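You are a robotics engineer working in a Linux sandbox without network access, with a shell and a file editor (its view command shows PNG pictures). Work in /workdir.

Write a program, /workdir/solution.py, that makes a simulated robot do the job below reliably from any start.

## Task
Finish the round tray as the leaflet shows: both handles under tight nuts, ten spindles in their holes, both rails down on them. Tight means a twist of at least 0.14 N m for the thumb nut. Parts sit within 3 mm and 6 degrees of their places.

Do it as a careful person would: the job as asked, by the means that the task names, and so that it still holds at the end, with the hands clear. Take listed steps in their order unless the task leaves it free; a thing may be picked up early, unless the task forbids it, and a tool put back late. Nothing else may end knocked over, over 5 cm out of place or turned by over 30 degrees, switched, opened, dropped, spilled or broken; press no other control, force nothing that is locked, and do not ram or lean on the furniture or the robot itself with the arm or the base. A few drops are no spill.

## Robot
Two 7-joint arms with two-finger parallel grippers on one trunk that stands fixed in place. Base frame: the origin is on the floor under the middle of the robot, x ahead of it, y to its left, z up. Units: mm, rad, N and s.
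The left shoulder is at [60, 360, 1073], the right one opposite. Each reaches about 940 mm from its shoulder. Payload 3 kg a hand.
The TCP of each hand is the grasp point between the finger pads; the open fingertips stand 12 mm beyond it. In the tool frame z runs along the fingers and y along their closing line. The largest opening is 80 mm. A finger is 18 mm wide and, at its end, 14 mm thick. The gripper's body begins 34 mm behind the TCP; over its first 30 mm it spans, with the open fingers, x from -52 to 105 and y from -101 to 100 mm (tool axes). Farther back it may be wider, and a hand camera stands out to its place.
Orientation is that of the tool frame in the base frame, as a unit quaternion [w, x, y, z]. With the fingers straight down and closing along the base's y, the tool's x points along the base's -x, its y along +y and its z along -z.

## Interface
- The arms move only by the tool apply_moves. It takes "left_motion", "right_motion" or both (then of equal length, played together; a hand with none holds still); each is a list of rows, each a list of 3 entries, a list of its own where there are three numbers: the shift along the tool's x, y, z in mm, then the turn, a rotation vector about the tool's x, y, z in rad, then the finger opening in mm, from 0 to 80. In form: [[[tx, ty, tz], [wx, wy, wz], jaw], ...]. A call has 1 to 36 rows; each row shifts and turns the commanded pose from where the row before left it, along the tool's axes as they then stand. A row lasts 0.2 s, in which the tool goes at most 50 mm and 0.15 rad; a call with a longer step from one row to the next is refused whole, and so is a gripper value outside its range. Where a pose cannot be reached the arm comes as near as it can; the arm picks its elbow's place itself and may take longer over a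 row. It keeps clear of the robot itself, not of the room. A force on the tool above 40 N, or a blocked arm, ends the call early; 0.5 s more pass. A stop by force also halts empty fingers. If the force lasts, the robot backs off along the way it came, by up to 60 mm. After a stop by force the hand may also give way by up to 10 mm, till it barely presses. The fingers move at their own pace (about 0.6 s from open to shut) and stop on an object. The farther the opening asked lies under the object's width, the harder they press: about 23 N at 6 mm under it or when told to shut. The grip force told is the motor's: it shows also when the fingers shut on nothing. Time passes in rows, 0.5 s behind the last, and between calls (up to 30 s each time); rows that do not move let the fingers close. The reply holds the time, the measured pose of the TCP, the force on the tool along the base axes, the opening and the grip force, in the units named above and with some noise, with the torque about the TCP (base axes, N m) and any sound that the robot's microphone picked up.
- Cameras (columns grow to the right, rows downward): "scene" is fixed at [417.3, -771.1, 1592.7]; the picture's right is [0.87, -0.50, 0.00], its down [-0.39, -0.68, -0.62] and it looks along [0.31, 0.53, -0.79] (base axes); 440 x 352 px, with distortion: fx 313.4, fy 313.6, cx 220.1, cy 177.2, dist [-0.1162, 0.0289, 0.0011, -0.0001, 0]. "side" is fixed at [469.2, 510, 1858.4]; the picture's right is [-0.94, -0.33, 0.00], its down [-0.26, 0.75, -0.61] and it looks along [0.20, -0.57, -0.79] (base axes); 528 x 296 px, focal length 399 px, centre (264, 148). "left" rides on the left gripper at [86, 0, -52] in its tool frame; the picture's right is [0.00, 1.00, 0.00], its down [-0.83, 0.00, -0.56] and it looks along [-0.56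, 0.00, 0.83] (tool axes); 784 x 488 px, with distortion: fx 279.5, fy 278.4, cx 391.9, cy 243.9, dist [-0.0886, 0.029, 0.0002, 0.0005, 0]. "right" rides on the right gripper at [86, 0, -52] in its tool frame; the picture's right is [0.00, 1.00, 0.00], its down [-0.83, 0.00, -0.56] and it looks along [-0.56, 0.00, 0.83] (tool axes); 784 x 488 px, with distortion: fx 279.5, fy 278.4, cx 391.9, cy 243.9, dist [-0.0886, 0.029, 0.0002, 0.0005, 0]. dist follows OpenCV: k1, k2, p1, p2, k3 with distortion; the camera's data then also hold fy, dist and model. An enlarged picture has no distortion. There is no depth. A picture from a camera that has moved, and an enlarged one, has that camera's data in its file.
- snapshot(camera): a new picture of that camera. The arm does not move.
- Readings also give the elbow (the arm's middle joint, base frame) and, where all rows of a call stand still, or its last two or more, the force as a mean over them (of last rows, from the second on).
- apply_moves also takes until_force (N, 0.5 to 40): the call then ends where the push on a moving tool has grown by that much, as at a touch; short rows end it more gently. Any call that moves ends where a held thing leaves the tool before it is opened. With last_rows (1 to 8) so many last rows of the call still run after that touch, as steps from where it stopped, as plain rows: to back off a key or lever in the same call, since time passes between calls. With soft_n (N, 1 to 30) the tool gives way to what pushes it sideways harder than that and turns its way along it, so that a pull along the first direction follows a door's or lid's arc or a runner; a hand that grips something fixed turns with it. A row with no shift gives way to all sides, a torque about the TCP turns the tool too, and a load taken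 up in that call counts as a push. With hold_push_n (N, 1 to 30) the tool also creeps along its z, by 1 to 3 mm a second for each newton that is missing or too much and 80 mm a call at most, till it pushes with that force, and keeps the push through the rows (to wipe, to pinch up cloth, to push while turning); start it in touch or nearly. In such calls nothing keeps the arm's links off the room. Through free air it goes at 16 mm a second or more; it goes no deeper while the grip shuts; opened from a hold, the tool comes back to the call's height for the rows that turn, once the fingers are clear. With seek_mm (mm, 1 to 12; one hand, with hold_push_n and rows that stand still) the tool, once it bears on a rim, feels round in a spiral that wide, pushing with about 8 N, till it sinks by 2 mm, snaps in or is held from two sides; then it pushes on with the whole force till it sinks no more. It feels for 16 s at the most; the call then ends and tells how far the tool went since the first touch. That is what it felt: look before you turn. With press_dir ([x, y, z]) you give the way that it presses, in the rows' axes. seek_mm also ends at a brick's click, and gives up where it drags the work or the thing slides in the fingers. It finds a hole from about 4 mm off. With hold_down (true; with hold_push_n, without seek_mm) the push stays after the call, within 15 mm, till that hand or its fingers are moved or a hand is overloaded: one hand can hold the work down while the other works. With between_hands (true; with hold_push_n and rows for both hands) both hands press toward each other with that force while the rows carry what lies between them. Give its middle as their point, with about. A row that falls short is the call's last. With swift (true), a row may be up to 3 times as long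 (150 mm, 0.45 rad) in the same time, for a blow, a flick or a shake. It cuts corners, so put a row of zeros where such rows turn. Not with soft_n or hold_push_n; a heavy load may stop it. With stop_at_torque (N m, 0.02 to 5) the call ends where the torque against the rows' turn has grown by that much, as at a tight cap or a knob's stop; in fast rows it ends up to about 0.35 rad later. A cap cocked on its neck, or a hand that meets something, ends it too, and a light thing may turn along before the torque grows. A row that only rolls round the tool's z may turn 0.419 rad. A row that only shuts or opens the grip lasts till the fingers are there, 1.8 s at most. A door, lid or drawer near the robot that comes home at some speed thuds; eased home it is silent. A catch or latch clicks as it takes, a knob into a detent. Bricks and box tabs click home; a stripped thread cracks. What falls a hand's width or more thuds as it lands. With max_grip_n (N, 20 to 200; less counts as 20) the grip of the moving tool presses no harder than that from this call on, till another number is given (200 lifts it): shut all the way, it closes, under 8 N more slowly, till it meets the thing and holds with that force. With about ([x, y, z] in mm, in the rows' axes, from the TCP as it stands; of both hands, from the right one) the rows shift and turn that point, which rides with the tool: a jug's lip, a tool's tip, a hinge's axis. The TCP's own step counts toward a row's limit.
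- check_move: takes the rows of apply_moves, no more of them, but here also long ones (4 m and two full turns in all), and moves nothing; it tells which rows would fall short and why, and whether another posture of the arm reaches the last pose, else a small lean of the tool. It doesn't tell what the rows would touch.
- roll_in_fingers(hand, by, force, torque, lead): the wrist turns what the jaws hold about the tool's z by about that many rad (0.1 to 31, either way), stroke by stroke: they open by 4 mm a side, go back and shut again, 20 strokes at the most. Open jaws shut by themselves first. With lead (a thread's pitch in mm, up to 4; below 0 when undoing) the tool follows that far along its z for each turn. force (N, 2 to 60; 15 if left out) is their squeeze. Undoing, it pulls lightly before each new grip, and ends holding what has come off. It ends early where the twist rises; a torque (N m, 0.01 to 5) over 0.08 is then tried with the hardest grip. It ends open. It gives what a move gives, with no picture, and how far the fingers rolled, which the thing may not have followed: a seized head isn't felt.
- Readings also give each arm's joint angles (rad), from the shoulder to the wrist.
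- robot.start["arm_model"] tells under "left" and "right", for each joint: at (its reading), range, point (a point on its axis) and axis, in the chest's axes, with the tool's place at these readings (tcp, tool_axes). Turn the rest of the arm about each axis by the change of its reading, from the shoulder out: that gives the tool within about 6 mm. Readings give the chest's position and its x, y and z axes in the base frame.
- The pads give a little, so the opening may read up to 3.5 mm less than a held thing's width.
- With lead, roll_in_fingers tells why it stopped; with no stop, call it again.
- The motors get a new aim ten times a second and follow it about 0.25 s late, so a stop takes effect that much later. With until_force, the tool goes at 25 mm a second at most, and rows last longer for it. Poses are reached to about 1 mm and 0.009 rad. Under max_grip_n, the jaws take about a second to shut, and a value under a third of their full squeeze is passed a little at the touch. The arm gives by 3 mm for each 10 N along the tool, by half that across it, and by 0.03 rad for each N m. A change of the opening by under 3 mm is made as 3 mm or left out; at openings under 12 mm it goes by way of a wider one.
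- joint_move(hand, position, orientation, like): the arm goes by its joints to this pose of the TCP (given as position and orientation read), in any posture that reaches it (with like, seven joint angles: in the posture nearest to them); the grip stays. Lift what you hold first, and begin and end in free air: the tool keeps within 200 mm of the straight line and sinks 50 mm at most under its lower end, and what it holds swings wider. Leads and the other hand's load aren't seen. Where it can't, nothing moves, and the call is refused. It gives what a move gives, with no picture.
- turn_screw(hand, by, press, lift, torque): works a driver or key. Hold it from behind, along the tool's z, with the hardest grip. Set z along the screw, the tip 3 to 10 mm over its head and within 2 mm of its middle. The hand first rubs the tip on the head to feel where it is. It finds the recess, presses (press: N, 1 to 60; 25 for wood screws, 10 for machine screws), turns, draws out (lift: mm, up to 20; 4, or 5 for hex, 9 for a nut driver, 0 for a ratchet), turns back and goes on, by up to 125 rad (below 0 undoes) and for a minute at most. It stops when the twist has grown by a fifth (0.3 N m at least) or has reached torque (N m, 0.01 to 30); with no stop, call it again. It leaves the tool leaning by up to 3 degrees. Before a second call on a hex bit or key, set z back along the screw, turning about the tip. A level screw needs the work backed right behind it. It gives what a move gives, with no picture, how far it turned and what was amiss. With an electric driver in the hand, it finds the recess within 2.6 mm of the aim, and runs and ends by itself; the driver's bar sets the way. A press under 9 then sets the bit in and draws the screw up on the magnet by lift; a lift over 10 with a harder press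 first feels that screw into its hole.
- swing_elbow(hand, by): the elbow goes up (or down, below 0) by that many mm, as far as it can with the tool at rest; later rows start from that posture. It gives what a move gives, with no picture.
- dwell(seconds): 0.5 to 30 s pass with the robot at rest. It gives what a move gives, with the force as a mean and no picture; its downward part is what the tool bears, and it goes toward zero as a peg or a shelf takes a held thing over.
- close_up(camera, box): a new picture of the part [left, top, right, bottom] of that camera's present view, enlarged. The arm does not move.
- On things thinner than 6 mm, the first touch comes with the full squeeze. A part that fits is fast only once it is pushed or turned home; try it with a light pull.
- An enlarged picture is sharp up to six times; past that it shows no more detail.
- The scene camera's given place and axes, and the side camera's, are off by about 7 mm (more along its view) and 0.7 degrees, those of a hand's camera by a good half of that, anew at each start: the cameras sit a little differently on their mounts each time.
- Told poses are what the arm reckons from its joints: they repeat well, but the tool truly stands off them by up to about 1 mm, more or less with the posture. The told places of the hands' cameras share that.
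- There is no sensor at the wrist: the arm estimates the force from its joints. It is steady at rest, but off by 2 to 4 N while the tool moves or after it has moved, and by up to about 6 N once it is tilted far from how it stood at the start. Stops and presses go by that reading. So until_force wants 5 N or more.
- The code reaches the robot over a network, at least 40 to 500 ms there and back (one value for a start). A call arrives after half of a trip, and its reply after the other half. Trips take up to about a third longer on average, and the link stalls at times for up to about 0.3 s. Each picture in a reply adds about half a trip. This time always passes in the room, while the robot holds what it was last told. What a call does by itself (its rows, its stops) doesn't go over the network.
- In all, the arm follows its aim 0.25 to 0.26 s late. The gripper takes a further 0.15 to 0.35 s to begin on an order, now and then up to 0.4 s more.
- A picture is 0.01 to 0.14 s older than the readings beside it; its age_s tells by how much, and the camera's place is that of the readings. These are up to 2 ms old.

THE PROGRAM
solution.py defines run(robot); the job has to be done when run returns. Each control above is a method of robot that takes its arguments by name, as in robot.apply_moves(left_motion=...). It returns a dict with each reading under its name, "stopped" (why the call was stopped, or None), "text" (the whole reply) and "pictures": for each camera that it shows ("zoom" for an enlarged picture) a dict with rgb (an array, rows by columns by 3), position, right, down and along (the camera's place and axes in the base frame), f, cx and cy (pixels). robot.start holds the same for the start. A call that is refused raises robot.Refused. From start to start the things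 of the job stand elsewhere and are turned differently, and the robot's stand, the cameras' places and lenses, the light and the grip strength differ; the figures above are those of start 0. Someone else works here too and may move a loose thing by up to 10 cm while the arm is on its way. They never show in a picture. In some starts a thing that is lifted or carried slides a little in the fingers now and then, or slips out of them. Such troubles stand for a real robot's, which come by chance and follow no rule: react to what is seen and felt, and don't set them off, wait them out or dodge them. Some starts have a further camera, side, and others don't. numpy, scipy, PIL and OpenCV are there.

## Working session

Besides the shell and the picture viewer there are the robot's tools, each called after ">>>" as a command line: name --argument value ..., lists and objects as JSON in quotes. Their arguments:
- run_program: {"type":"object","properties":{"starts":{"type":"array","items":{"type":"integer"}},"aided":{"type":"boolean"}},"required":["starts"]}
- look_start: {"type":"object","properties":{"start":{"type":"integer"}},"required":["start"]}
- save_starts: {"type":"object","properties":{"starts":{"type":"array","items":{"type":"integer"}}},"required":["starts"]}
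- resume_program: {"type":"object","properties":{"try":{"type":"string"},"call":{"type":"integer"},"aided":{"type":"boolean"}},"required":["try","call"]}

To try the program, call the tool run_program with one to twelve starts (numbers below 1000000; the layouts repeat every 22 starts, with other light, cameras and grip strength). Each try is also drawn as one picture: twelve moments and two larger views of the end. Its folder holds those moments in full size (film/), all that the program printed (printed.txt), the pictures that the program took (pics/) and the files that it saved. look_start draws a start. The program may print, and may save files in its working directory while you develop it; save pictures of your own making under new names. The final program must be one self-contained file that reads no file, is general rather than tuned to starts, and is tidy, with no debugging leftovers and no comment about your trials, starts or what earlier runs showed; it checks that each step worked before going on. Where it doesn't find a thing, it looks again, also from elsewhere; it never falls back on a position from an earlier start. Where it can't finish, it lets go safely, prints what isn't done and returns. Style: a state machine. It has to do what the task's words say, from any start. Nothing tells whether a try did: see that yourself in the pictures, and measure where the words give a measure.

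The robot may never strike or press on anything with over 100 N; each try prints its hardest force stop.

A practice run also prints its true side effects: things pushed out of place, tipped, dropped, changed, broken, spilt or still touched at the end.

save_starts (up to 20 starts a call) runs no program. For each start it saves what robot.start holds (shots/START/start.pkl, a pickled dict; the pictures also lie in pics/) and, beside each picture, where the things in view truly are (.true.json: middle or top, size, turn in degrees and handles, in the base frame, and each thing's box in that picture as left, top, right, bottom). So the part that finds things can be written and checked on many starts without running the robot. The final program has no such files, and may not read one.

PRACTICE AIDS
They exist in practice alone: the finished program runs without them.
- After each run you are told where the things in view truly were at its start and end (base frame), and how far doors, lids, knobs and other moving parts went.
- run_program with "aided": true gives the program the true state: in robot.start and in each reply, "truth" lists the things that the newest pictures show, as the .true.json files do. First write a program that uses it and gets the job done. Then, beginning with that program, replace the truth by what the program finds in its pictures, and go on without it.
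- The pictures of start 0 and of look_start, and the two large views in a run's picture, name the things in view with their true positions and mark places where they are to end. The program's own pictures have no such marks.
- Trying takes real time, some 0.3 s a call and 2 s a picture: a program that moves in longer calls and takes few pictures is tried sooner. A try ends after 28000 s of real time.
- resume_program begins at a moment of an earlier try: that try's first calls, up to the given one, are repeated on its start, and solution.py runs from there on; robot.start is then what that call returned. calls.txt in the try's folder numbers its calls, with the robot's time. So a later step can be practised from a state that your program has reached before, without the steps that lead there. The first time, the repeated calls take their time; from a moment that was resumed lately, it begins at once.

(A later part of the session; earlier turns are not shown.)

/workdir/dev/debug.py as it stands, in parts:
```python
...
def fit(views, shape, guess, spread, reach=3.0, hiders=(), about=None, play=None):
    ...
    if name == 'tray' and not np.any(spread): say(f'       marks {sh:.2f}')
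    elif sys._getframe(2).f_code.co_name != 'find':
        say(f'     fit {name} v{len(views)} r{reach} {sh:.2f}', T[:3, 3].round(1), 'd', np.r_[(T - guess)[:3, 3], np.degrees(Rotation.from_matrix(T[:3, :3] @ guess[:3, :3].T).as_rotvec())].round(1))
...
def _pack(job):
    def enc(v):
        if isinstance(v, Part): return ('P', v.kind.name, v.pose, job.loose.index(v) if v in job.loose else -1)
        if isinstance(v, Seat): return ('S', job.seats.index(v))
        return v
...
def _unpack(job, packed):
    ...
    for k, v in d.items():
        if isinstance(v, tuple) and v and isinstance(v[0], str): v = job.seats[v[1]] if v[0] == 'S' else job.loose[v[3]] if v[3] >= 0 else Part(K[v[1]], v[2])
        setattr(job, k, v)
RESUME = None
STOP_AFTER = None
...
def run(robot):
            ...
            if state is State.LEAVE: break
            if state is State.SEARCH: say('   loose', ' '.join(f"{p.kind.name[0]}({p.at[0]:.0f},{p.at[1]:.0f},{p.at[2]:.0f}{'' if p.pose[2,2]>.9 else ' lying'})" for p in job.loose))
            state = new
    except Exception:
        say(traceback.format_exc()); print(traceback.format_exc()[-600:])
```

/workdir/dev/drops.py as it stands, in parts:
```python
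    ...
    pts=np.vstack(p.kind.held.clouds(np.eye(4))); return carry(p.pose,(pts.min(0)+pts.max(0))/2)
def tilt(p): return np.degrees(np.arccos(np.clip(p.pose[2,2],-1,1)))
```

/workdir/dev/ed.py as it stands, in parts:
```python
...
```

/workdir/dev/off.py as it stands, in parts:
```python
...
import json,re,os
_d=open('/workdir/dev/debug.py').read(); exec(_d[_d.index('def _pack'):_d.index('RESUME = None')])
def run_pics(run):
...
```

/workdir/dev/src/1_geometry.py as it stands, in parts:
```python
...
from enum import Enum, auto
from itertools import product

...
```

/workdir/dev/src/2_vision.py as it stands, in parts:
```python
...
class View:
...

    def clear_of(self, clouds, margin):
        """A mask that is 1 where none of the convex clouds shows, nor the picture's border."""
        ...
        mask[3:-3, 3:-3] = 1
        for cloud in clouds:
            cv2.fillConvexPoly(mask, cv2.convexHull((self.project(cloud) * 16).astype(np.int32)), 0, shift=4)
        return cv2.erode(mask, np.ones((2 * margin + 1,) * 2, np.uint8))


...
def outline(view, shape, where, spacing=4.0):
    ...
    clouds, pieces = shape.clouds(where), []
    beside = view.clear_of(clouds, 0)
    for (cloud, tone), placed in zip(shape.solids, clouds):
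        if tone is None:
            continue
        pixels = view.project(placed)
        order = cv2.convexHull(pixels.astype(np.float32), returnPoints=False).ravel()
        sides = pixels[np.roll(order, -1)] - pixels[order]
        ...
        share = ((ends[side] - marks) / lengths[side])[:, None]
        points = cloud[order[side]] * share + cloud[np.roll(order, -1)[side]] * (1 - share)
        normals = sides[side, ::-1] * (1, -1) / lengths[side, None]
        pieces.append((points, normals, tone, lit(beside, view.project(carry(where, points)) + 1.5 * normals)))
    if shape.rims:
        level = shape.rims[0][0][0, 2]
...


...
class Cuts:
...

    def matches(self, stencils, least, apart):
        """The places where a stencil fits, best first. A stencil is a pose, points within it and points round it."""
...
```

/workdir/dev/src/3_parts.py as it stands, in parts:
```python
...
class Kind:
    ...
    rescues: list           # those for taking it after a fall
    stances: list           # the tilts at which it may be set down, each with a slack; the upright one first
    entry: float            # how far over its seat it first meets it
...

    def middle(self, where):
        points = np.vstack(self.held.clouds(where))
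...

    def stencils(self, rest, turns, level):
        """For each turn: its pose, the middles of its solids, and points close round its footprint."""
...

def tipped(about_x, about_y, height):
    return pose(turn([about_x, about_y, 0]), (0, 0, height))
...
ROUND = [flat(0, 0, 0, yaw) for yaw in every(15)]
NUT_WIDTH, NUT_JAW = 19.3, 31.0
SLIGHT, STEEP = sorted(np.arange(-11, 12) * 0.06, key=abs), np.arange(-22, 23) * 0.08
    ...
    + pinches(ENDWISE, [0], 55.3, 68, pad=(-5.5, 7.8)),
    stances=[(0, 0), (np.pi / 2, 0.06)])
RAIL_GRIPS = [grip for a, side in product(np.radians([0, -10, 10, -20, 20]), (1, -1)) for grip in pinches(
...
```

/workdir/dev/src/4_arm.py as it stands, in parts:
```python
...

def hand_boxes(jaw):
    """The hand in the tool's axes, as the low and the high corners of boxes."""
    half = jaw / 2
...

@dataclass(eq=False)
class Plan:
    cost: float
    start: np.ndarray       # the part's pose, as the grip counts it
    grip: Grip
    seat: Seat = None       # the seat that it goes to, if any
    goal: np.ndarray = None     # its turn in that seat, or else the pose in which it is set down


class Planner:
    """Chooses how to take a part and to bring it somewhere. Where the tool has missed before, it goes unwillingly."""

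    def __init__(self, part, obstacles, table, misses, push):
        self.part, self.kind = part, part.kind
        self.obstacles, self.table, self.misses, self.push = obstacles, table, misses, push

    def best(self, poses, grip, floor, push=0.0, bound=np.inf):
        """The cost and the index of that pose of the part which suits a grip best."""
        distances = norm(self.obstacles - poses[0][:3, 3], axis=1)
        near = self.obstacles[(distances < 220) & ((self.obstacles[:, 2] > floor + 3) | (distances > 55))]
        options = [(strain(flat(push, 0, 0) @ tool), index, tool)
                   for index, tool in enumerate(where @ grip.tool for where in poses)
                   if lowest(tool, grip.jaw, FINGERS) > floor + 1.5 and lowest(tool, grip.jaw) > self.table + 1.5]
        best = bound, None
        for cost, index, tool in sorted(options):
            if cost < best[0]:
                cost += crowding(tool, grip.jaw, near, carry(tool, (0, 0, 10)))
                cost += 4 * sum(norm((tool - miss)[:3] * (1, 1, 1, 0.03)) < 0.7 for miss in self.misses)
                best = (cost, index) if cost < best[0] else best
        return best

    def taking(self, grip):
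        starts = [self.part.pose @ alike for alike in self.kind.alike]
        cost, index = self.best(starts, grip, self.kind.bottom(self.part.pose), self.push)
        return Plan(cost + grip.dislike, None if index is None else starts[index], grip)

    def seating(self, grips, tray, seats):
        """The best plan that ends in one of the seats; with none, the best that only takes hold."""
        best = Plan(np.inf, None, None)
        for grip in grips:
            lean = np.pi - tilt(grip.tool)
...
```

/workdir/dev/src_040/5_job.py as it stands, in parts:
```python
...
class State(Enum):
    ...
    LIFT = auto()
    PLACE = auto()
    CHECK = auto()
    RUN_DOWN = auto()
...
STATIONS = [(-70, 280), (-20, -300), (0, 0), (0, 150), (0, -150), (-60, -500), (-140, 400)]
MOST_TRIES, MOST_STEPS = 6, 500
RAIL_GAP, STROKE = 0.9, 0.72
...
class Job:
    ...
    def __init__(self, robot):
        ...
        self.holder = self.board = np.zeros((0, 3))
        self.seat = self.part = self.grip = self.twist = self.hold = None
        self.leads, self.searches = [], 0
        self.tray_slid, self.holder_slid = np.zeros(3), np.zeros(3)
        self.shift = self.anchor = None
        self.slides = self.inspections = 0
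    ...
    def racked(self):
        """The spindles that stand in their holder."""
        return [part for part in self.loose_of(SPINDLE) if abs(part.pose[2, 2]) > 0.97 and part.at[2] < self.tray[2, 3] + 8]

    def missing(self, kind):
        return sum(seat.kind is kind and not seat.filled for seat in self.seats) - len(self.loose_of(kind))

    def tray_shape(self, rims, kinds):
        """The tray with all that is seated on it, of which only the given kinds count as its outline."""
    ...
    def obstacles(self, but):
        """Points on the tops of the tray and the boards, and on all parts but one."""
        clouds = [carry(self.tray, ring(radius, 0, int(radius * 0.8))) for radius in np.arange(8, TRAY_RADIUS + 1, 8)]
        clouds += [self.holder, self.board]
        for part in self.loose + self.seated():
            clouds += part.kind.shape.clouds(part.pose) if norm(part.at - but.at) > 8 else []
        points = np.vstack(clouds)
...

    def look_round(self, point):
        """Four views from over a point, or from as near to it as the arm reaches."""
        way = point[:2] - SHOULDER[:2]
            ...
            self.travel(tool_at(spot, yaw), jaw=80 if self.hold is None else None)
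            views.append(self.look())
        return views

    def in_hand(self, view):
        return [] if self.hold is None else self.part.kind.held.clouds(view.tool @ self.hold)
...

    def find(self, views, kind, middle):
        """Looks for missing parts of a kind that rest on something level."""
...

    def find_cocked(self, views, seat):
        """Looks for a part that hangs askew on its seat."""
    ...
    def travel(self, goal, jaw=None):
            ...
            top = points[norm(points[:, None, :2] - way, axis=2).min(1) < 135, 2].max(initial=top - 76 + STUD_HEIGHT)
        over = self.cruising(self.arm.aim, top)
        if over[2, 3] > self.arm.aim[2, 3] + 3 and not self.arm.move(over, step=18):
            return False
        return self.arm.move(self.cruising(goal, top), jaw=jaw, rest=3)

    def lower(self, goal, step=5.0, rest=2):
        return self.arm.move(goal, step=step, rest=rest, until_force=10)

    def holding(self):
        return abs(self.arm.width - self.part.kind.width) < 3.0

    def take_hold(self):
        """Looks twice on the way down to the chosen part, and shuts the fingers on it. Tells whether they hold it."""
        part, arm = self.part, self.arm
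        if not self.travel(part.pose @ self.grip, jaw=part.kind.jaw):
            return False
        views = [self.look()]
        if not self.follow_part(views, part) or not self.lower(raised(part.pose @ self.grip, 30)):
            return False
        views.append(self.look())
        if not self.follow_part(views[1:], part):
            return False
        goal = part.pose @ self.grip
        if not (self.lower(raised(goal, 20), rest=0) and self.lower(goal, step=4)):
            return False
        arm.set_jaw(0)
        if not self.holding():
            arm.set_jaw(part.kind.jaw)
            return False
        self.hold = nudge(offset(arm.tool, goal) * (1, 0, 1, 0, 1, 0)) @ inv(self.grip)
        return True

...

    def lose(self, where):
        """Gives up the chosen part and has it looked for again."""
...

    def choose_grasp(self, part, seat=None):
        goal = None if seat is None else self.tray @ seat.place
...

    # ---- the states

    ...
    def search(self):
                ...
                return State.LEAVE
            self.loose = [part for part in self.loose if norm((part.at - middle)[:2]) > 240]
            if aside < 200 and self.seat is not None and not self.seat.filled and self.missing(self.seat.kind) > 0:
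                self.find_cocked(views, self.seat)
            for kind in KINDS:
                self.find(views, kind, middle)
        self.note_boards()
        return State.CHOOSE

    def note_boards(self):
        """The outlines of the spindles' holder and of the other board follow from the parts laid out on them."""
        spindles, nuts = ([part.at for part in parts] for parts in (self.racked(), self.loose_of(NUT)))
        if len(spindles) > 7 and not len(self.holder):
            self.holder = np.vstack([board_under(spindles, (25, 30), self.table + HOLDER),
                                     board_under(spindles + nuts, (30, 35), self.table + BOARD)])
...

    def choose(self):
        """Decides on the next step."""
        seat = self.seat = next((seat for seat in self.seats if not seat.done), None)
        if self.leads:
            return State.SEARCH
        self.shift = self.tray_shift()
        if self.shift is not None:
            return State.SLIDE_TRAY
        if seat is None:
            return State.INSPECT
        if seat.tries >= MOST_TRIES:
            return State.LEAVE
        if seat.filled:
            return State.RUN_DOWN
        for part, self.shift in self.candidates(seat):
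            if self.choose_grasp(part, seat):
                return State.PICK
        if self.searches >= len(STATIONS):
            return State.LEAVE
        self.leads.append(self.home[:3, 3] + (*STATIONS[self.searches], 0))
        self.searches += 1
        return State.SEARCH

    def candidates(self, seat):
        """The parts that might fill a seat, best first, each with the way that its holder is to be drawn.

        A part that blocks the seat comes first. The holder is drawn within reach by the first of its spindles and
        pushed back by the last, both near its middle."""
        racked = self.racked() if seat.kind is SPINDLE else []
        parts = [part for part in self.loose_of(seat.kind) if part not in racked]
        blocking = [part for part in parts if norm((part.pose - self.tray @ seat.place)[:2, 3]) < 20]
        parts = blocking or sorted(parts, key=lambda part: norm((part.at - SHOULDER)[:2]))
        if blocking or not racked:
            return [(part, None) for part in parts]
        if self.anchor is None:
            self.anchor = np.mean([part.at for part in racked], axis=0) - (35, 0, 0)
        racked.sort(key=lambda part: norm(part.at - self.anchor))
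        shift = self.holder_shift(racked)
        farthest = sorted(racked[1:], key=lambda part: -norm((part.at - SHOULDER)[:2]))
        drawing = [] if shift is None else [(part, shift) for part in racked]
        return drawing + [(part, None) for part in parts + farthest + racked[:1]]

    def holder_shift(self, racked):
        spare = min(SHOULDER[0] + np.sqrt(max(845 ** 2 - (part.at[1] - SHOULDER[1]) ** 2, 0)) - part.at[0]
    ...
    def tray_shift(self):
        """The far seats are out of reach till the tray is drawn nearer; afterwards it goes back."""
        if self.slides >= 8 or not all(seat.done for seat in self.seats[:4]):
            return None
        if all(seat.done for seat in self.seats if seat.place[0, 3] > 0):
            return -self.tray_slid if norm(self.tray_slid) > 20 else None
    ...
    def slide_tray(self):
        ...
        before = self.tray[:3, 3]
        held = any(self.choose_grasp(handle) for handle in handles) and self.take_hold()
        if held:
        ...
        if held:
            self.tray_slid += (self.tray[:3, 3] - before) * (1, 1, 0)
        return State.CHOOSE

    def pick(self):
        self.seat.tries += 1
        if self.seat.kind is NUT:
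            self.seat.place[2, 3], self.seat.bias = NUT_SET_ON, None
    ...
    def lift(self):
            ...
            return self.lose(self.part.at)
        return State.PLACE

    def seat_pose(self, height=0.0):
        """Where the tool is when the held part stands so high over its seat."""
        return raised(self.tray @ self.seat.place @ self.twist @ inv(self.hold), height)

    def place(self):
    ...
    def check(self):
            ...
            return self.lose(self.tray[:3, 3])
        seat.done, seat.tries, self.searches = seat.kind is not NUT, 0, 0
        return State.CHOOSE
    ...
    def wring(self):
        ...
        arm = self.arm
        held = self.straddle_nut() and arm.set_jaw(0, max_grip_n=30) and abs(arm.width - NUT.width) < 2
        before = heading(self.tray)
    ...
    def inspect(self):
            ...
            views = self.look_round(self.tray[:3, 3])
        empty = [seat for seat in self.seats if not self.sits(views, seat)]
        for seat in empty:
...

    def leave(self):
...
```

```bash
cd /workdir; python3 - <<'E'
exec(open('/workdir/dev/ed.py').read())
with Ed('src/1_geometry.py') as e:
    e.rep("from itertools import product","from functools import cache\nfrom itertools import islice, product")
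with Ed('src/3_parts.py') as e:
    e.rep("stances=[(0, 0), (np.pi / 2, 0.06)]","stances=[(np.pi / 2, 0.06)]")
    e.rep("each with a slack; the upright one first","each with a slack")
with Ed('src/4_arm.py') as e:
    e.rep("def hand_boxes(jaw):","@cache\ndef hand_boxes(jaw):")
    e.between("@dataclass(eq=False)\nclass Plan:",None,'''@dataclass(eq=False)
class Plan:
    cost: float = np.inf
    grip: Grip = None
    start: np.ndarray = None    # the part's pose, as the grip counts it
    seat: Seat = None           # the seat that it goes to, if any
    goal: np.ndarray = None     # its turn in that seat, or else the pose in which it is set down


class Planner:
    """Chooses how to take a part and where to bring it. It shuns the poses in which the tool has missed."""

    def __init__(self, part, obstacles, table, misses, push):
        self.part, self.kind, self.floor = part, part.kind, part.kind.bottom(part.pose)
        self.obstacles, self.table, self.misses, self.push = obstacles, table, misses, push

    def round_about(self, point, floor):
        """The obstacles near a point, without the floor right under it."""
        distances = norm(self.obstacles - point, axis=1)
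        return self.obstacles[(distances < 220) & ((self.obstacles[:, 2] > floor + 3) | (distances > 55))]

    def best(self, poses, grip, near, floor, push=0.0, bound=np.inf):
        """The cost and the index of that pose of the part which suits a grip best."""
        options = [(strain(flat(push, 0, 0) @ tool), index, tool)
                   for index, tool in enumerate(where @ grip.tool for where in poses)
                   if lowest(tool, grip.jaw, FINGERS) > floor + 1.5 and lowest(tool, grip.jaw) > self.table + 1.5]
        best = bound, None
        for cost, index, tool in sorted(options):
            if cost < best[0]:
                cost += crowding(tool, grip.jaw, near, carry(tool, (0, 0, 10)))
                cost += 4 * sum(norm((tool - miss)[:3] * (1, 1, 1, 0.03)) < 0.7 for miss in self.misses)
                best = (cost, index) if cost < best[0] else best
        return best

    def taking(self, grip):
        starts = [self.part.pose @ alike for alike in self.kind.alike]
        cost, index = self.best(starts, grip, self.round_about(self.part.at, self.floor), self.floor, self.push)
        return Plan() if index is None else Plan(cost + grip.dislike, grip, starts[index])

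    def holding(self):
        """The best plan that only takes hold."""
        return min(map(self.taking, self.kind.grips), key=lambda plan: plan.cost)

    def seating(self, grips, tray, seats):
        """The best plan that ends in one of the seats."""
        best = Plan()
        for grip in grips:
            lean = np.pi - tilt(grip.tool)
            plan = self.taking(grip) if lean < 1 and 4 * lean + grip.dislike < best.cost else Plan()
            for seat in seats if plan.cost < best.cost else ():
                goals = [tray @ seat.place @ alike for alike in self.kind.alike]
                near = self.round_about(goals[0][:3, 3], -np.inf)
                cost, index = self.best(goals, grip, near, self.table, bound=best.cost - plan.cost)
                if index is not None:
                    best = Plan(plan.cost + cost, grip, plan.start, seat, self.kind.alike[index])
        return best

    def staging(self, spots):
        """The best plan that sets the part down on one of the spots, upright if that can be."""
        best = Plan()
        plans = sorted(map(self.taking, self.kind.grips + self.kind.rescues), key=lambda plan: plan.cost)
        for spot in spots:
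            near = self.round_about(spot, spot[2])
            standing = near[near[:, 2] > spot[2] + 3, :2]
            for plan in plans:
                for dislike, stance in self.stances(plan.grip) if plan.cost < best.cost else ():
                    spare = best.cost - plan.cost - dislike
                    goals = [flat(*spot, yaw) @ stance for yaw in every(30) if spare > 0]
                    goals = [goal for goal in goals if self.clears(goal, standing)]
                    cost, index = self.best(goals, plan.grip, near, spot[2], bound=spare)
                    if index is not None:
                        best = Plan(plan.cost + dislike + cost, plan.grip, plan.start, None, goals[index])
        return best

    def stances(self, grip):
        """The poses, over the origin, in which the part can be let go, each after how much that is disliked."""
        for lean, (angle, slack) in product(np.arange(-12, 13) * 0.08, self.kind.stances):
            where = tool_at((0, 0, 0), 0, (lean, 0)) @ inv(grip.tool)
            if abs(tilt(where) - angle) < slack:
                foot = np.array([*self.kind.middle(where)[:2], self.kind.bottom(where)])
                yield 10 * angle + 6 * abs(tilt(where) - angle), flat(*-foot) @ where

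    def clears(self, goal, standing):
        return norm(standing[:, None] - carry(goal, self.kind.within)[:, :2], axis=2).min(initial=50) > 24
''')
with Ed('src/3_parts.py') as e:
    e.rep('''    def middle(self, where):''','''    def __post_init__(self):
        self.clouds = [cloud for cloud, tone in self.shape.solids if tone is not None]
        self.within = np.array([cloud.mean(0) for cloud in self.clouds])

    def middle(self, where):''')
    e.between('''    def stencils(''','''def tipped(''','''    def stencils(self, rest, turns, levels):
        """For each turn and level: its pose, the middles of its solids, and points close round its footprint."""
        footprint = np.full((300, 300), 255, np.uint8)
        for cloud in self.clouds:
            corners = (carry(rest, cloud)[:, :2] + 150).round().astype(np.int32)
            cv2.fillConvexPoly(footprint, cv2.convexHull(corners), 0)
        grown = (cv2.distanceTransform(footprint, cv2.DIST_L2, 5) < 6).astype(np.uint8)
        border = cv2.findContours(grown, cv2.RETR_EXTERNAL, cv2.CHAIN_APPROX_NONE)[0][0][:, 0] - 150.0
        border = border[::max(len(border) // 20, 8)]
        middles = carry(rest, self.within)
        nearest = norm(border[:, None] - middles[None, :, :2], axis=2).argmin(1)
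        around = carry(inv(rest), np.column_stack([border, middles[nearest, 2]]))
        return [(flat(0, 0, level, yaw) @ rest, self.within, around) for level in levels for yaw in turns]


''')
with Ed('src/5_job.py') as e:
    e.rep("    PLACE = auto()\n","    SET_DOWN = auto()\n    PLACE = auto()\n")
    e.rep("MOST_TRIES, MOST_STEPS = 6, 500","SPOTS = [(0, 0, 0), (-50, 0, 0), (50, 0, 0), (0, 50, 0), (0, -50, 0), (-100, 0, 0)]\nMOST_TRIES, MOST_STEPS = 10, 600")
    e.rep('''        self.seat = self.part = self.grip = self.twist = self.hold = None
        self.leads, self.searches = [], 0''','''        self.seat = self.part = self.plan = self.hold = None
        self.leads, self.misses, self.searches = [], [], 0''')
    e.rep("self.shift = self.anchor = None","self.shift = self.anchor = self.detour = None")
    e.rep('''        return [part for part in self.loose_of(SPINDLE) if abs(part.pose[2, 2]) > 0.97 and part.at[2] < self.tray[2, 3] + 8]
''','''        return [part for part in self.loose_of(SPINDLE)
                if abs(part.pose[2, 2]) > 0.99 and abs(part.at[2] - self.table - HOLDER - 17) < 4]

    def on_tray(self, part):
        return norm((part.pose - self.tray)[:2, 3]) < TRAY_RADIUS and part.at[2] > self.tray[2, 3] - 8
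''')
    e.rep("carry(self.tray, ring(radius, 0, int(radius * 0.8))) for radius in np.arange(8, TRAY_RADIUS + 1, 8)]","carry(self.tray, ring(radius, 0, int(radius * 1.2))) for radius in np.arange(5, TRAY_RADIUS + 1, 5)]")
    e.rep("clouds += part.kind.shape.clouds(part.pose) if norm(part.at - but.at) > 8 else []","clouds += part.kind.held.clouds(part.pose) if norm(part.at - but.at) > 8 else []")
    e.rep('''    def look_round(self, point):
        """Four views from over a point, or from as near to it as the arm reaches."""''','''    def look_round(self, point, half=None):
        """Four views from over a point, or from as near to it as the arm reaches; enlarged, if half is given."""''')
    e.rep('''            views.append(self.look())
        return views

    def in_hand''','''            view = self.look()
            views.append(view if half is None else self.look_closer(view, point, half))
        return views

    def in_hand''')
    e.between('''    def find(self, views, kind, middle):''','''    def find_cocked(''','''    def review(self, views):
        """Notes which spindles and rails are in their seats. A rail over an empty seat has to come off again."""
        for row in (self.seats[6:12], self.seats[12:]):
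            for seat in row[:-1]:
                seat.filled = seat.done = self.sits(views, seat)
            row[-1].filled = row[-1].done = all(seat.filled for seat in row) and self.sits(views, row[-1])

    def is_new(self, kind, where, apart):
        return all(norm(part.at - where[:3, 3]) > apart for part in self.loose + self.seated() if part.kind is kind)

    def find(self, views, kind, middle):
        """Looks for missing parts of a kind that stand as they were laid out, but not where the tool has missed."""
        cuts = Cuts(views, kind.tint, middle, 300, 2.5)
        rest, turns, levels = kind.rest
        matches = [match for level in levels
                   for match in cuts.matches(kind.stencils(rest, turns, [self.table + level]), 0.48, kind.apart)]
        for guess, _ in sorted(matches, key=lambda match: -match[1])[:40]:
            doubtful = kind is NUT and any(norm((miss - guess)[:2, 3]) < 15 for miss in self.misses)
            if self.missing(kind) > 0 and self.is_new(kind, guess, kind.apart) and not doubtful:
                share, found = self.refit(views, kind, guess, doubt=0.2)
                if share > kind.sure and self.is_new(kind, found, kind.apart / 2):
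                    self.loose.append(Part(kind, found))

    def fit_fallen(self, views, kind, guess):
        """The best fit of a part that may lie any way near a guess, after its share."""
        middle, hiders, best = kind.middle(guess), self.hiders(guess), (0.0, guess)
        if kind is NUT:
            rests = [flat(0, 0, 0, yaw) @ rest for rest, turns, _ in kind.tumbles for yaw in turns]
            starts, sway = [flat(*middle - kind.middle(rest)) @ rest for rest in rests], 0.0
        else:
            starts, sway = [swung(guess, way, middle) for way in [(0, 0, 0), *ring(0.35, 0, 4)]], 0.3
        for start in starts:
            rough, _ = fit(views, kind.shape, start, (5, 5, 6, sway, sway, 0.15), 7.0, hiders, flat(*middle))
            found, share = fit(views, kind.shape, rough, (3, 3, 3, sway / 3, sway / 3, 0.1), 3.0, hiders, flat(*middle))
            best = (share, found) if share > best[0] + 0.01 else best
        if kind in (NUT, SPINDLE):
            x, y, _ = best[1][:3, 2]
            return best[0], flat(*best[1][:3, 3], np.arctan2(y, x)) @ tipped(0, tilt(best[1]), 0)
        return best

    def find_fallen(self, views, kind, middle):
        """Looks for missing parts of a kind that lie anyhow, and looks closely at the likeliest places."""
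        known = [cloud for part in self.loose + self.seated() for cloud in part.kind.shape.clouds(part.pose)]
        cuts = Cuts(views, kind.tint, middle, 300, 2.5, known)
        matches = [match for rest, turns, levels in kind.tumbles for match in islice(
            cuts.matches(kind.stencils(rest, turns, self.table + np.array(levels)), 0.25, kind.apart), 12)]
        guesses = [guess for guess, _ in sorted(matches, key=lambda match: -match[1]) if self.is_new(kind, guess, 12)]
        fits = [self.fit_fallen(views, kind, guess) for guess in guesses[:10]]
        fits = [(share, found) for share, found in fits if share > kind.sure - 0.2 and cuts.shows(kind, found) > 0.45]
        examined = []
        for _, guess in sorted(fits, key=lambda result: -result[0]):
            point = kind.middle(guess)
            if self.missing(kind) > 0 and len(examined) < 4 and all(norm(point - at) > kind.apart for at in examined):
                examined.append(point)
                reach = norm(np.vstack(kind.held.clouds(guess)) - point, axis=1).max() + 12
                share, found = self.fit_fallen(self.look_round(point, reach), kind, guess)
                if share > kind.sure - 0.05 and self.is_new(kind, found, 12):
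                    self.loose.append(Part(kind, found))

''')
    e.between('''        over = self.cruising(self.arm.aim, top)''','''    def lower(''','''        over = self.cruising(self.arm.aim, top)
        if over[2, 3] > self.arm.aim[2, 3] + 3 and not self.arm.move(over, step=18):
            return False
        path = [self.cruising(tool, top) for tool in between(over, self.cruising(goal, top), 30)]
        return self.arm.move(*path, jaw=jaw, rest=3)

''')
    e.between('''    def holding(self):''','''    def lose(''','''    def holding(self):
        return abs(self.arm.width - self.plan.grip.width) < 3.0

    def take_hold(self):
        """Looks twice on the way down to the chosen part, and shuts the fingers on it. Tells whether they hold it."""
        part, grip, arm = self.part, self.plan.grip, self.arm
        if (self.travel(part.pose @ grip.tool, jaw=grip.jaw) and self.follow_part([self.look()], part)
                and self.lower(backed(part.pose @ grip.tool, 30)) and self.follow_part([self.look()], part)
                and self.lower(backed(part.pose @ grip.tool, 20), rest=0) and self.lower(part.pose @ grip.tool, step=4)):
            arm.set_jaw(0)
            if self.holding():
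                self.hold = nudge(offset(arm.tool, part.pose @ grip.tool) * (1, 0, 1, 0, 1, 0)) @ inv(grip.tool)
                return True
            arm.set_jaw(grip.jaw)
        self.misses.append(part.pose @ grip.tool)
        return False

    def let_go(self):
        self.arm.move(self.arm.tool, rest=1)
        self.arm.set_jaw(min(max(self.plan.grip.jaw, self.arm.width + 8), 80))
        self.hold = None

''')
    e.between('''    def choose_grasp(''','''    # ---- the states''','''    def planner(self, part):
        push = 0.0 if self.shift is None else max(self.shift[0], 0)
        return Planner(part, self.obstacles(part), self.table, self.misses, push)

    def adopt(self, part, plan):
        """Makes a plan the current one, if it can be carried out."""
        if plan.grip is not None:
            self.part, self.plan, part.pose, self.seat = part, plan, plan.start, plan.seat or self.seat
        return plan.grip is not None

''')
    e.rep("held = any(self.choose_grasp(handle) for handle in handles) and self.take_hold()","held = any(self.adopt(handle, self.planner(handle).holding()) for handle in handles) and self.take_hold()")
    e.rep('''            self.tray_slid += (self.tray[:3, 3] - before) * (1, 1, 0)
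''','''            self.tray_slid += (self.tray[:3, 3] - before) * (1, 1, 0)
        self.leads += [part.at for part in self.loose if norm((part.at - before)[:2]) < TRAY_RADIUS + 20][:1]
''')
    e.between('''            self.loose = [part for part in self.loose if norm((part.at - middle)[:2]) > 240]''','''        self.note_boards()''','''            self.loose = [part for part in self.loose if norm((part.at - middle)[:2]) > 240]
            if aside < 60 and self.seat is not None:
                self.review(views)
            for seat in self.seats if aside < 200 and self.seat is not None else ():
                if (seat is self.seat or seat.kind is RAIL) and not seat.filled and self.missing(seat.kind) > 0:
                    self.find_cocked(views, seat)
            for kind in KINDS:
                if self.missing(kind) > 0:
                    self.find(views, kind, middle)
            for kind in KINDS[::-1] if self.seat is not None else ():
                if self.missing(kind) > 0:
                    self.find_fallen(views, kind, middle)
''')
    e.between('''    def choose(self):''','''    def holder_shift(''','''    def choose(self):
        """Decides on the next step."""
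        seat = self.seat = next((seat for seat in self.seats if not seat.done), None) or self.seat
        if self.leads:
            return State.SEARCH
        self.shift = self.tray_shift()
        if self.shift is not None:
            return State.SLIDE_TRAY
        if seat.done:
            return State.INSPECT
        if seat.tries >= MOST_TRIES:
            return State.LEAVE
        if seat.filled:
            return State.RUN_DOWN
        if any(self.adopt(part, plan) for part, plan in self.plans(seat)):
            seat.tries += 1
            return State.PICK
        if self.searches >= len(STATIONS):
            if self.detour is not None or not all(seat.done for seat in self.seats[:4]):
                return State.LEAVE
            # What is missing or cannot be taken may lie under the tray's rim.
            self.detour, self.searches = np.array([-110 if self.tray_slid[0] > -55 else 0, -40, 0]), 0
            return State.CHOOSE
        self.leads.append(self.home[:3, 3] + (*STATIONS[self.searches], 0))
        self.searches += 1
        return State.SEARCH

    def plans(self, seat):
        """Parts and plans that lead toward filling a seat, best first.

        What else lies on the tray is cleared away. A part that blocks the seat comes next, then one that has fallen.
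        If that cannot be seated as it lies, it is set down on the tray, from where it can."""
        kind, racked = seat.kind, self.racked() if seat.kind is SPINDLE else []
        for part in self.loose:
            if part.kind is not kind and self.on_tray(part) and len(self.board):
                yield part, self.planner(part).staging(self.board.mean(0) + np.array(SPOTS[:5]) * 1.3)
        parts = [part for part in self.loose_of(kind) if part not in racked]
        blocking = [part for part in parts if norm((part.pose - self.tray @ seat.place)[:2, 3]) < 20]
        parts.sort(key=lambda part: (abs(part.pose[2, 2]) > 0.99, norm((part.at - SHOULDER)[:2])))
        for part in blocking or parts:
            planner = self.planner(part)
            yield part, planner.seating(kind.grips, self.tray, [seat])
            if kind is SPINDLE:
                empty = [other for other in self.seats if other.kind is kind and not other.filled]
                yield part, planner.seating(kind.rescues, self.tray, empty)
            yield part, planner.staging(carry(self.tray, SPOTS))
        for part, self.shift in self.from_holder(racked) if racked and not blocking else ():
            yield part, self.planner(part).seating(kind.grips, self.tray, [seat])

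    def from_holder(self, racked):
        """The spindles of the holder, best first, each with the way that the holder is to be drawn by it.

        The holder is drawn within reach by the first of its spindles and pushed back by the last, both near its
        middle."""
        if self.anchor is None:
            self.anchor = np.mean([part.at for part in racked], axis=0) - (35, 0, 0)
        racked.sort(key=lambda part: norm(part.at - self.anchor))
        shift = self.holder_shift(racked)
        farthest = sorted(racked[1:], key=lambda part: -norm((part.at - SHOULDER)[:2]))
        drawing = [] if shift is None else [(part, shift) for part in racked]
        return drawing + [(part, None) for part in farthest + racked[:1]]

''')
    e.rep('''        if self.slides >= 8 or not all(seat.done for seat in self.seats[:4]):
            return None
''','''        if self.slides >= 14 or not all(seat.done for seat in self.seats[:4]):
            return None
        if self.detour is not None:
            return self.detour - self.tray_slid if norm(self.detour - self.tray_slid) > 20 else None
''')
    e.rep('''    def pick(self):
        self.seat.tries += 1
''','''    def pick(self):
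''')
    e.rep('''        return State.PLACE

    def seat_pose(self, height=0.0):
        """Where the tool is when the held part stands so high over its seat."""
        return raised(self.tray @ self.seat.place @ self.twist @ inv(self.hold), height)
''','''        return State.SET_DOWN if self.plan.seat is None else State.PLACE

    def set_down(self):
        """Sets the held part down on a free spot, from where it is taken anew."""
        goal, cleared = self.plan.goal @ inv(self.hold), self.on_tray(self.part)
        if not (self.travel(goal) and self.holding()):
            return self.lose(self.arm.tool[:3, 3])
        if self.lower(raised(goal, 5)):
            self.arm.move(raised(goal, -3), step=0.5, until_force=5)
        self.let_go()
        self.arm.move(backed(self.arm.aim, 25), step=5)
        self.leads += [self.plan.goal[:3, 3]] + ([self.tray[:3, 3]] if cleared and self.part.kind is RAIL else [])
        self.detour, self.searches = None, 0
        return State.CHOOSE

    def seat_pose(self, height=0.0):
        """Where the tool is when the held part stands so high over its seat."""
        return raised(self.tray @ self.seat.place @ self.plan.goal @ inv(self.hold), height)
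''')
    e.rep("seat.done, seat.tries, self.searches = seat.kind is not NUT, 0, 0","seat.done, seat.tries, self.searches, self.detour = seat.kind is not NUT, 0, 0, None")
    e.between('''        empty = [seat for seat in self.seats if not self.sits(views, seat)]''','''    def leave(''','''        self.review(views)
        if all(seat.done for seat in self.seats) or self.inspections > 2:
            for seat in self.seats[:6]:
                seat.done = self.sits(views, seat)
            return State.LEAVE
        self.leads.append(self.tray[:3, 3])
        return State.CHOOSE

''')
    e.s=e.s.replace("NUT.jaw","NUT_JAW").replace("NUT.width","NUT_WIDTH")
with Ed('src/2_vision.py') as e:
    e.rep('''    def matches(self, stencils''','''    def shows(self, points):
        """The mean tint at these points."""
        cells = np.clip(((points[:, :2] - self.grid[0, 0]) / self.pitch).round().astype(int), 0, len(self.grid) - 1)
        return np.mean([self.cut(z)[i, j] for z, (i, j) in zip(points[:, 2], cells)])

    def matches(self, stencils''')
with Ed('src/5_job.py') as e:
    e.rep('''        fits = [(share, found) for share, found in fits if share > kind.sure - 0.2 and cuts.shows(kind, found) > 0.45]''','''        fits = [(share, found) for share, found in fits
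                if share > kind.sure - 0.2 and cuts.shows(carry(found, kind.within)) > 0.45]''')
with Ed('debug.py') as e:
    e.rep("        if isinstance(v, Seat): return","        if isinstance(v, Plan): return ('L', v.cost, vars(v.grip), v.start, None if v.seat is None else job.seats.index(v.seat), v.goal)\n        if isinstance(v, Seat): return")
    e.rep("        if isinstance(v, tuple) and v and isinstance(v[0], str): v = job","        if isinstance(v, tuple) and v and isinstance(v[0], str) and v[0] == 'L': v = Plan(v[1], Grip(**v[2]), v[3], None if v[4] is None else job.seats[v[4]], v[5])\n        elif isinstance(v, tuple) and v and isinstance(v[0], str): v = job")
    e.rep("elif sys._getframe(2).f_code.co_name != 'find':","elif sys._getframe(2).f_code.co_name != 'find' and sys._getframe(1).f_code.co_name not in ('fit_fallen', '<listcomp>', 'find_cocked') and sys._getframe(3).f_code.co_name != 'review':")
    e.rep("RESUME = None","""_ff = Job.fit_fallen if 'Spy' in globals() else None
def _fit_fallen(self, views, kind, guess):
    sh, T = _ff(self, views, kind, guess)
    if sh > kind.sure - 0.2: say(f"     fallen {kind.name} {'zoom' if views[0].focal[0] > 290 else 'wide'} {sh:.2f}", kind.middle(T).round(1), 'tilt %.0f' % np.degrees(tilt(T)))
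    return sh, T
if _ff: Job.fit_fallen = _fit_fallen
RESUME = None""")
    e.rep("            state = new\n","""            if state is State.CHOOSE and new is State.PICK:
                P = job.plan; a = P.start @ P.grip.tool; b = (P.goal if P.seat is None else job.tray @ P.seat.place @ P.goal) @ P.grip.tool
                say('   plan', job.part.kind.name, 'cost %.1f w%.0f' % (P.cost, P.grip.width), a[:3, 3].round(), 'y%.2f' % yaw_and_lean(a)[0], yaw_and_lean(a)[1], '->', P.seat.name if P.seat else 'stage t%.0f' % np.degrees(tilt(P.goal)), b[:3, 3].round(), 'y%.2f' % yaw_and_lean(b)[0], yaw_and_lean(b)[1])
            state = new
""")
    e.rep("{'' if p.pose[2,2]>.9 else ' lying'}","{'' if abs(p.pose[2,2])>.99 else ' t%.0f' % np.degrees(tilt(p.pose))}")
E
cat > dev/tmp/p2.py <<'E'
exec(open('/workdir/dev/drops.py').read())
def show(J,part,P):
    if P.grip is None: return '-'
    a = P.start @ P.grip.tool; b = (P.goal if P.seat is None else J.tray @ P.seat.place @ P.goal) @ P.grip.tool
    up=lambda T: np.degrees(np.pi-tilt(T))*np.sign(T[2,0]+1e-9)
    return 'c%.1f w%.0f a%.0f -> %s b%.0f st%.0f/%.0f'%(P.cost,P.grip.width,up(a),P.seat.name[::3] if P.seat else 'stage t%.0f'%np.degrees(tilt(P.goal)),up(b),stretch(a),stretch(b))
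if __name__=='__main__':
  out=[]
  for run,c,kind,J,V,tr,at in cases(sys.argv[2:]):
    t=time.time(); mid=V[0].tool[:3,3]; J.look_round=lambda p,h=None:V; J.seat=[s for s in J.seats if s.kind is kind][0]; J.shift=None
    J.loose=[p for p in J.loose if norm((p.at-mid)[:2])>240]; n=len(J.loose)
    for k in KINDS:
        if J.missing(k)>0: J.find(V,k,mid)
    n=len(J.loose)
    if J.missing(kind)>0: J.find_fallen(V,kind,mid)
    out.append((run,c,kind.name,n,_pack(J)))
    print(run[-2:],c,kind.name,' '.join('%s t%d%s'%(centre(p).round(),tilt_deg(p),'' if kind is NUT or any(norm(centre(p)-t_['centre'])<4 for t_ in tr) else ' FALSE') for p in J.loose[n:]),'%.0fs'%(time.time()-t),flush=True)
    pickle.dump(out,open(sys.argv[1],'wb'))
E
sed -i 's/^def tilt(p)/def tilt_deg(p)/' dev/drops.py
sed -i "s/_d\[_d.index('def _pack'):_d.index('RESUME = None')\]/_d[_d.index('def _pack'):_d.index('_ff = Job')]/" dev/off.py
(timeout 575 python3 dev/tmp/p2.py /tmp/fa.pkl spindle > /tmp/o1.txt 2>&1 &) ; timeout 570 python3 dev/tmp/p2.py /tmp/fb.pkl handle rail nut > /tmp/o2.txt 2>&1; sleep 5; cat /tmp/o2.txt; cat /tmp/o1.txt
```

```text
29 209 handle [ 765. -429.  770.] t19 26s
Traceback (most recent call last):
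  File "/workdir/dev/tmp/p2.py", line 18, in <module>
    pickle.dump(out,open(sys.argv[1],'wb'))
    ~~~~~~~~~~~^^^^^^^^^^^^^^^^^^^^^^^^^^^^
_pickle.PicklingError: Can't pickle <function <lambda> at 0x7f2d3ee8ade0>: attribute lookup <lambda> on __main__ failed
29 299 spindle [ 766. -187.  768.] t89 21s
Traceback (most recent call last):
  File "/workdir/dev/tmp/p2.py", line 18, in <module>
    pickle.dump(out,open(sys.argv[1],'wb'))
    ~~~~~~~~~~~^^^^^^^^^^^^^^^^^^^^^^^^^^^^
_pickle.PicklingError: Can't pickle <function <lambda> at 0x7fa4545f2de0>: attribute lookup <lambda> on __main__ failed
```

```bash
cd /workdir; sed -i "s/    out.append((run,c,kind.name,n,_pack(J)))/    del J.look_round; out.append((run,c,kind.name,n,_pack(J)))/" dev/tmp/p2.py
python3 - <<'E' 2>&1 | head -40
exec(open('/workdir/dev/drops.py').read())
import cProfile,pstats
run,c,kind,J,V,tr,at=next(cases(['spindle']))
mid=V[0].tool[:3,3]; J.look_round=lambda p,h=None:V; J.seat=J.seats[6]
J.loose=[p for p in J.loose if norm((p.at-mid)[:2])>240]
def f():
    for k in KINDS:
        if J.missing(k)>0: t=time.time(); J.find(V,k,mid); print(k.name,time.time()-t)
    t=time.time(); J.find_fallen(V,kind,mid); print(time.time()-t)
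cProfile.run('f()','/tmp/prof'); pstats.Stats('/tmp/prof').sort_stats('cumtime').print_stats(16)
E
```

```text
handle 6.9577038288116455
nut 1.1825509071350098
spindle 0.7266690731048584
rail 2.314667224884033
13.043920755386353
Fri Jan  1 11:16:43 2027    /tmp/prof

         13813394 function calls (13721698 primitive calls) in 24.226 seconds

   Ordered by: cumulative time
   List reduced from 224 to 16 due to restriction <16>

   ncalls  tottime  percall  cumtime  percall filename:lineno(function)
        1    0.000    0.000   24.226   24.226 {built-in method builtins.exec}
        1    0.000    0.000   24.226   24.226 <string>:1(<module>)
        1    0.003    0.003   24.226   24.226 <stdin>:6(f)
      175    0.402    0.002   21.447    0.123 <string>:128(fit)
     4804    1.884    0.000   13.842    0.003 <string>:77(outline)
        1    0.001    0.001   13.043   13.043 <string>:261(find_fallen)
       11    0.002    0.000   12.153    1.105 <string>:244(fit_fallen)
   251788    5.981    0.000   11.575    0.000 <string>:49(project)
        4    0.003    0.001   11.180    2.795 <string>:231(find)
       59    0.001    0.000    9.335    0.158 <string>:172(refit)
     6876    0.401    0.000    6.657    0.001 <string>:59(clear_of)
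   755364    1.366    0.000    3.200    0.000 <string>:51(<genexpr>)
      115    0.085    0.001    2.552    0.022 <string>:215(matches)
     1226    0.519    0.000    2.354    0.002 <string>:201(mean_at)
   402164    1.730    0.000    1.805    0.000 <string>:48(carry)
```

```bash
cd /workdir; python3 - <<'E'
exec(open('/workdir/dev/ed.py').read())
with Ed('src/2_vision.py') as e:
    e.rep('''    def clear_of(self, clouds, margin):''','''    def project_each(self, clouds):
        return np.split(self.project(np.vstack(clouds)), np.cumsum(list(map(len, clouds)))[:-1]) if clouds else []

    def clear_of(self, clouds, margin):''')
    e.rep('''        for cloud in clouds:
            cv2.fillConvexPoly(mask, cv2.convexHull((self.project(cloud) * 16).astype(np.int32)), 0, shift=4)''','''        for pixels in self.project_each(clouds):
            cv2.fillConvexPoly(mask, cv2.convexHull((pixels * 16).astype(np.int32)), 0, shift=4)''')
    e.rep('''    beside = view.clear_of(clouds, 0)
    for (cloud, tone), placed in zip(shape.solids, clouds):
        if tone is None:
            continue
        pixels = view.project(placed)
''','''    beside = view.clear_of(clouds, 0)
    for (cloud, tone), pixels in zip(shape.solids, view.project_each(clouds)):
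        if tone is None:
            continue
''')
    e.rep('''        points = cloud[order[side]] * share + cloud[np.roll(order, -1)[side]] * (1 - share)
        normals = sides[side, ::-1] * (1, -1) / lengths[side, None]
        pieces.append((points, normals, tone, lit(beside, view.project(carry(where, points)) + 1.5 * normals)))''','''        points = cloud[order[side]] * share + cloud[np.roll(order, -1)[side]] * (1 - share)
        normals = sides[side, ::-1] * (1, -1) / lengths[side, None]
        outside = pixels[order[side]] + sides[side] * (1 - share) + 1.5 * normals
        pieces.append((points, normals, tone, lit(beside, outside)))''')
E
(nohup python3 dev/tmp/p2.py /tmp/fa.pkl spindle > /tmp/o1.txt 2>&1 &) ; timeout 570 python3 dev/tmp/p2.py /tmp/fb.pkl handle rail nut > /tmp/o2.txt 2>&1; sleep 5; cat /tmp/o2.txt; cat /tmp/o1.txt
```

```text
29 209 handle [ 765. -429.  770.] t19 16s
29 242 handle [ 765. -429.  770.] t18 [ 792. -511.  758.] t10 17s
29 279 rail [ 768. -509.  752.] t40 20s
29 406 nut  7s
29 425 nut  8s
29 445 nut  18s
29 465 nut  17s
30 209 handle [ 773. -531.  757.] t8 15s
30 242 handle [ 772. -531.  757.] t8 16s
30 396 nut  3s
30 417 nut [ 689. -109.  730.] t0 14s
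30 438 nut  3s
30 458 nut [561. -96. 729.] t89 13s
31 209 handle  2s
31 229 handle  2s
31 262 rail  2s
31 390 nut  4s
31 410 nut  3s
31 429 nut  5s
31 449 nut [650. -13. 740.] t90 17s
32 214 handle  1s
32 234 handle  1s
32 254 rail  3s
32 383 nut  5s
32 402 nut  8s
32 422 nut  18s
32 443 nut [ 724. -101.  734.] t0 16s
33 218 handle [ 750. -444.  770.] t31 14s
33 238 handle [ 750. -444.  770.] t31 13s
33 272 rail  3s
33 399 nut  6s
33 419 nut  7s
33 439 nut [594.  43. 729.] t90 [ 710. -100.  729.] t90 20s
33 460 nut [595.  44. 729.] t90 [709. -99. 729.] t89 19s
34 210 handle  2s
34 229 handle  1s
34 249 rail  4s
34 377 nut [ 621. -115.  730.] t90 17s
34 398 nut [ 621. -115.  731.] t90 16s
34 418 nut [ 621. -116.  730.] t90 20s
34 438 nut  6s
37 209 handle [ 770. -446.  770.] t26 15s
37 228 handle [ 770. -446.  771.] t27 14s
37 388 nut  3s
37 408 nut  4s
37 443 nut  4s
37 463 nut  4s
42 218 handle  1s
42 238 handle [ 770. -437.  743.] t25 16s
42 257 rail  4s
42 385 nut  7s
42 405 nut [ 582. -182.  730.] t89 20s
29 299 spindle [ 766. -187.  768.] t89 12s
29 318 spindle [ 749. -214.  768.] t89 [ 749. -370.  768.] t90 11s
29 337 spindle [ 749. -214.  768.] t89 [ 784. -179.  768.] t89 [ 749. -371.  767.] t91 13s
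29 356 spindle [ 785. -179.  768.] t90 [704. -88. 749.] t0 [ 749. -214.  768.] t89 13s
29 377 spindle [ 749. -214.  768.] t88 [ 766. -193.  768.] t89 [704. -88. 748.] t0 [ 819. -161.  768.] t90 11s
30 288 spindle [ 717. -106.  748.] t0 9s
30 307 spindle [ 717. -106.  747.] t0 [ 786. -216.  788.] t0 11s
30 326 spindle [ 787. -216.  788.] t0 [746. -94. 731.] t73 [787. 214. 749.] t88 FALSE 10s
30 344 spindle [ 787. -216.  787.] t0 [746. -94. 731.] t73 [661. -39. 739.] t9 FALSE 10s
30 366 spindle [ 786. -216.  788.] t0 [ 859. -121.  727.] t86 [ 761. -102.  727.] t93 10s
31 282 spindle  11s
31 301 spindle [ 773. -234.  767.] t88 7s
31 320 spindle [ 638. -168.  764.] t110 FALSE [634.  39. 769.] t0 [ 633. -212.  728.] t122 FALSE 10s
31 338 spindle [634.  39. 770.] t0 [614. -12. 749.] t90 [ 774. -235.  767.] t88 12s
31 361 spindle [711. -13. 749.] t90 [ 773. -234.  767.] t91 11s
32 274 spindle [ 764. -183.  767.] t89 9s
32 293 spindle [ 753. -219.  768.] t91 [ 767. -128.  767.] t88 11s
32 311 spindle [ 767. -128.  767.] t90 12s
32 331 spindle [ 753. -219.  767.] t90 [ 767. -128.  768.] t90 [ 804. -202.  767.] t89 12s
32 353 spindle [ 767. -129.  767.] t89 [ 754. -219.  767.] t89 [ 804. -202.  767.] t89 [804. -92. 748.] t0 12s
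33 291 spindle [651. 113. 762.] t26 13s
33 310 spindle [651. 114. 761.] t27 [773. -96. 727.] t89 15s
33 329 spindle [651. 114. 762.] t27 11s
33 349 spindle [651. 115. 761.] t26 [ 811. -203.  767.] t89 [773. -95. 728.] t89 12s
33 369 spindle [745. 114. 761.] t29 [ 812. -203.  767.] t89 15s
34 269 spindle [679.  12. 748.] t89 12s
34 288 spindle [679.  12. 749.] t90 [ 760. -204.  768.] t90 10s
34 306 spindle [679.  12. 748.] t90 [566.  65. 741.] t85 12s
34 326 spindle [ 760. -204.  768.] t90 [679.  12. 749.] t90 [ 590. -144.  728.] t88 [566.  64. 744.] t93 11s
34 347 spindle [800. -43. 769.] t0 [773.  13. 748.] t90 [ 760. -204.  767.] t90 [ 590. -144.  728.] t88 15s
37 278 spindle  4s
37 298 spindle [ 753. -163.  768.] t90 9s
37 316 spindle [551.  90. 740.] t76 [ 753. -162.  768.] t90 10s
37 335 spindle [ 753. -163.  768.] t89 [550.  89. 741.] t71 9s
37 358 spindle [ 753. -163.  768.] t89 [800. -14. 749.] t90 [766. -43. 749.] t89 [648.  88. 740.] t75 11s
42 277 spindle  6s
42 295 spindle [565. 110. 743.] t66 13s
42 315 spindle [ 829. -205.  767.] t88 [ 674. -186.  768.] t90 [ 782. -258.  768.] t89 10s
42 333 spindle [565. 110. 742.] t66 [ 829. -206.  767.] t89 [ 782. -259.  768.] t89 15s
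42 355 spindle [ 829. -205.  767.] t89 [ 674. -186.  768.] t88 [ 782. -259.  768.] t89 [653. 105. 741.] t69 16s
```

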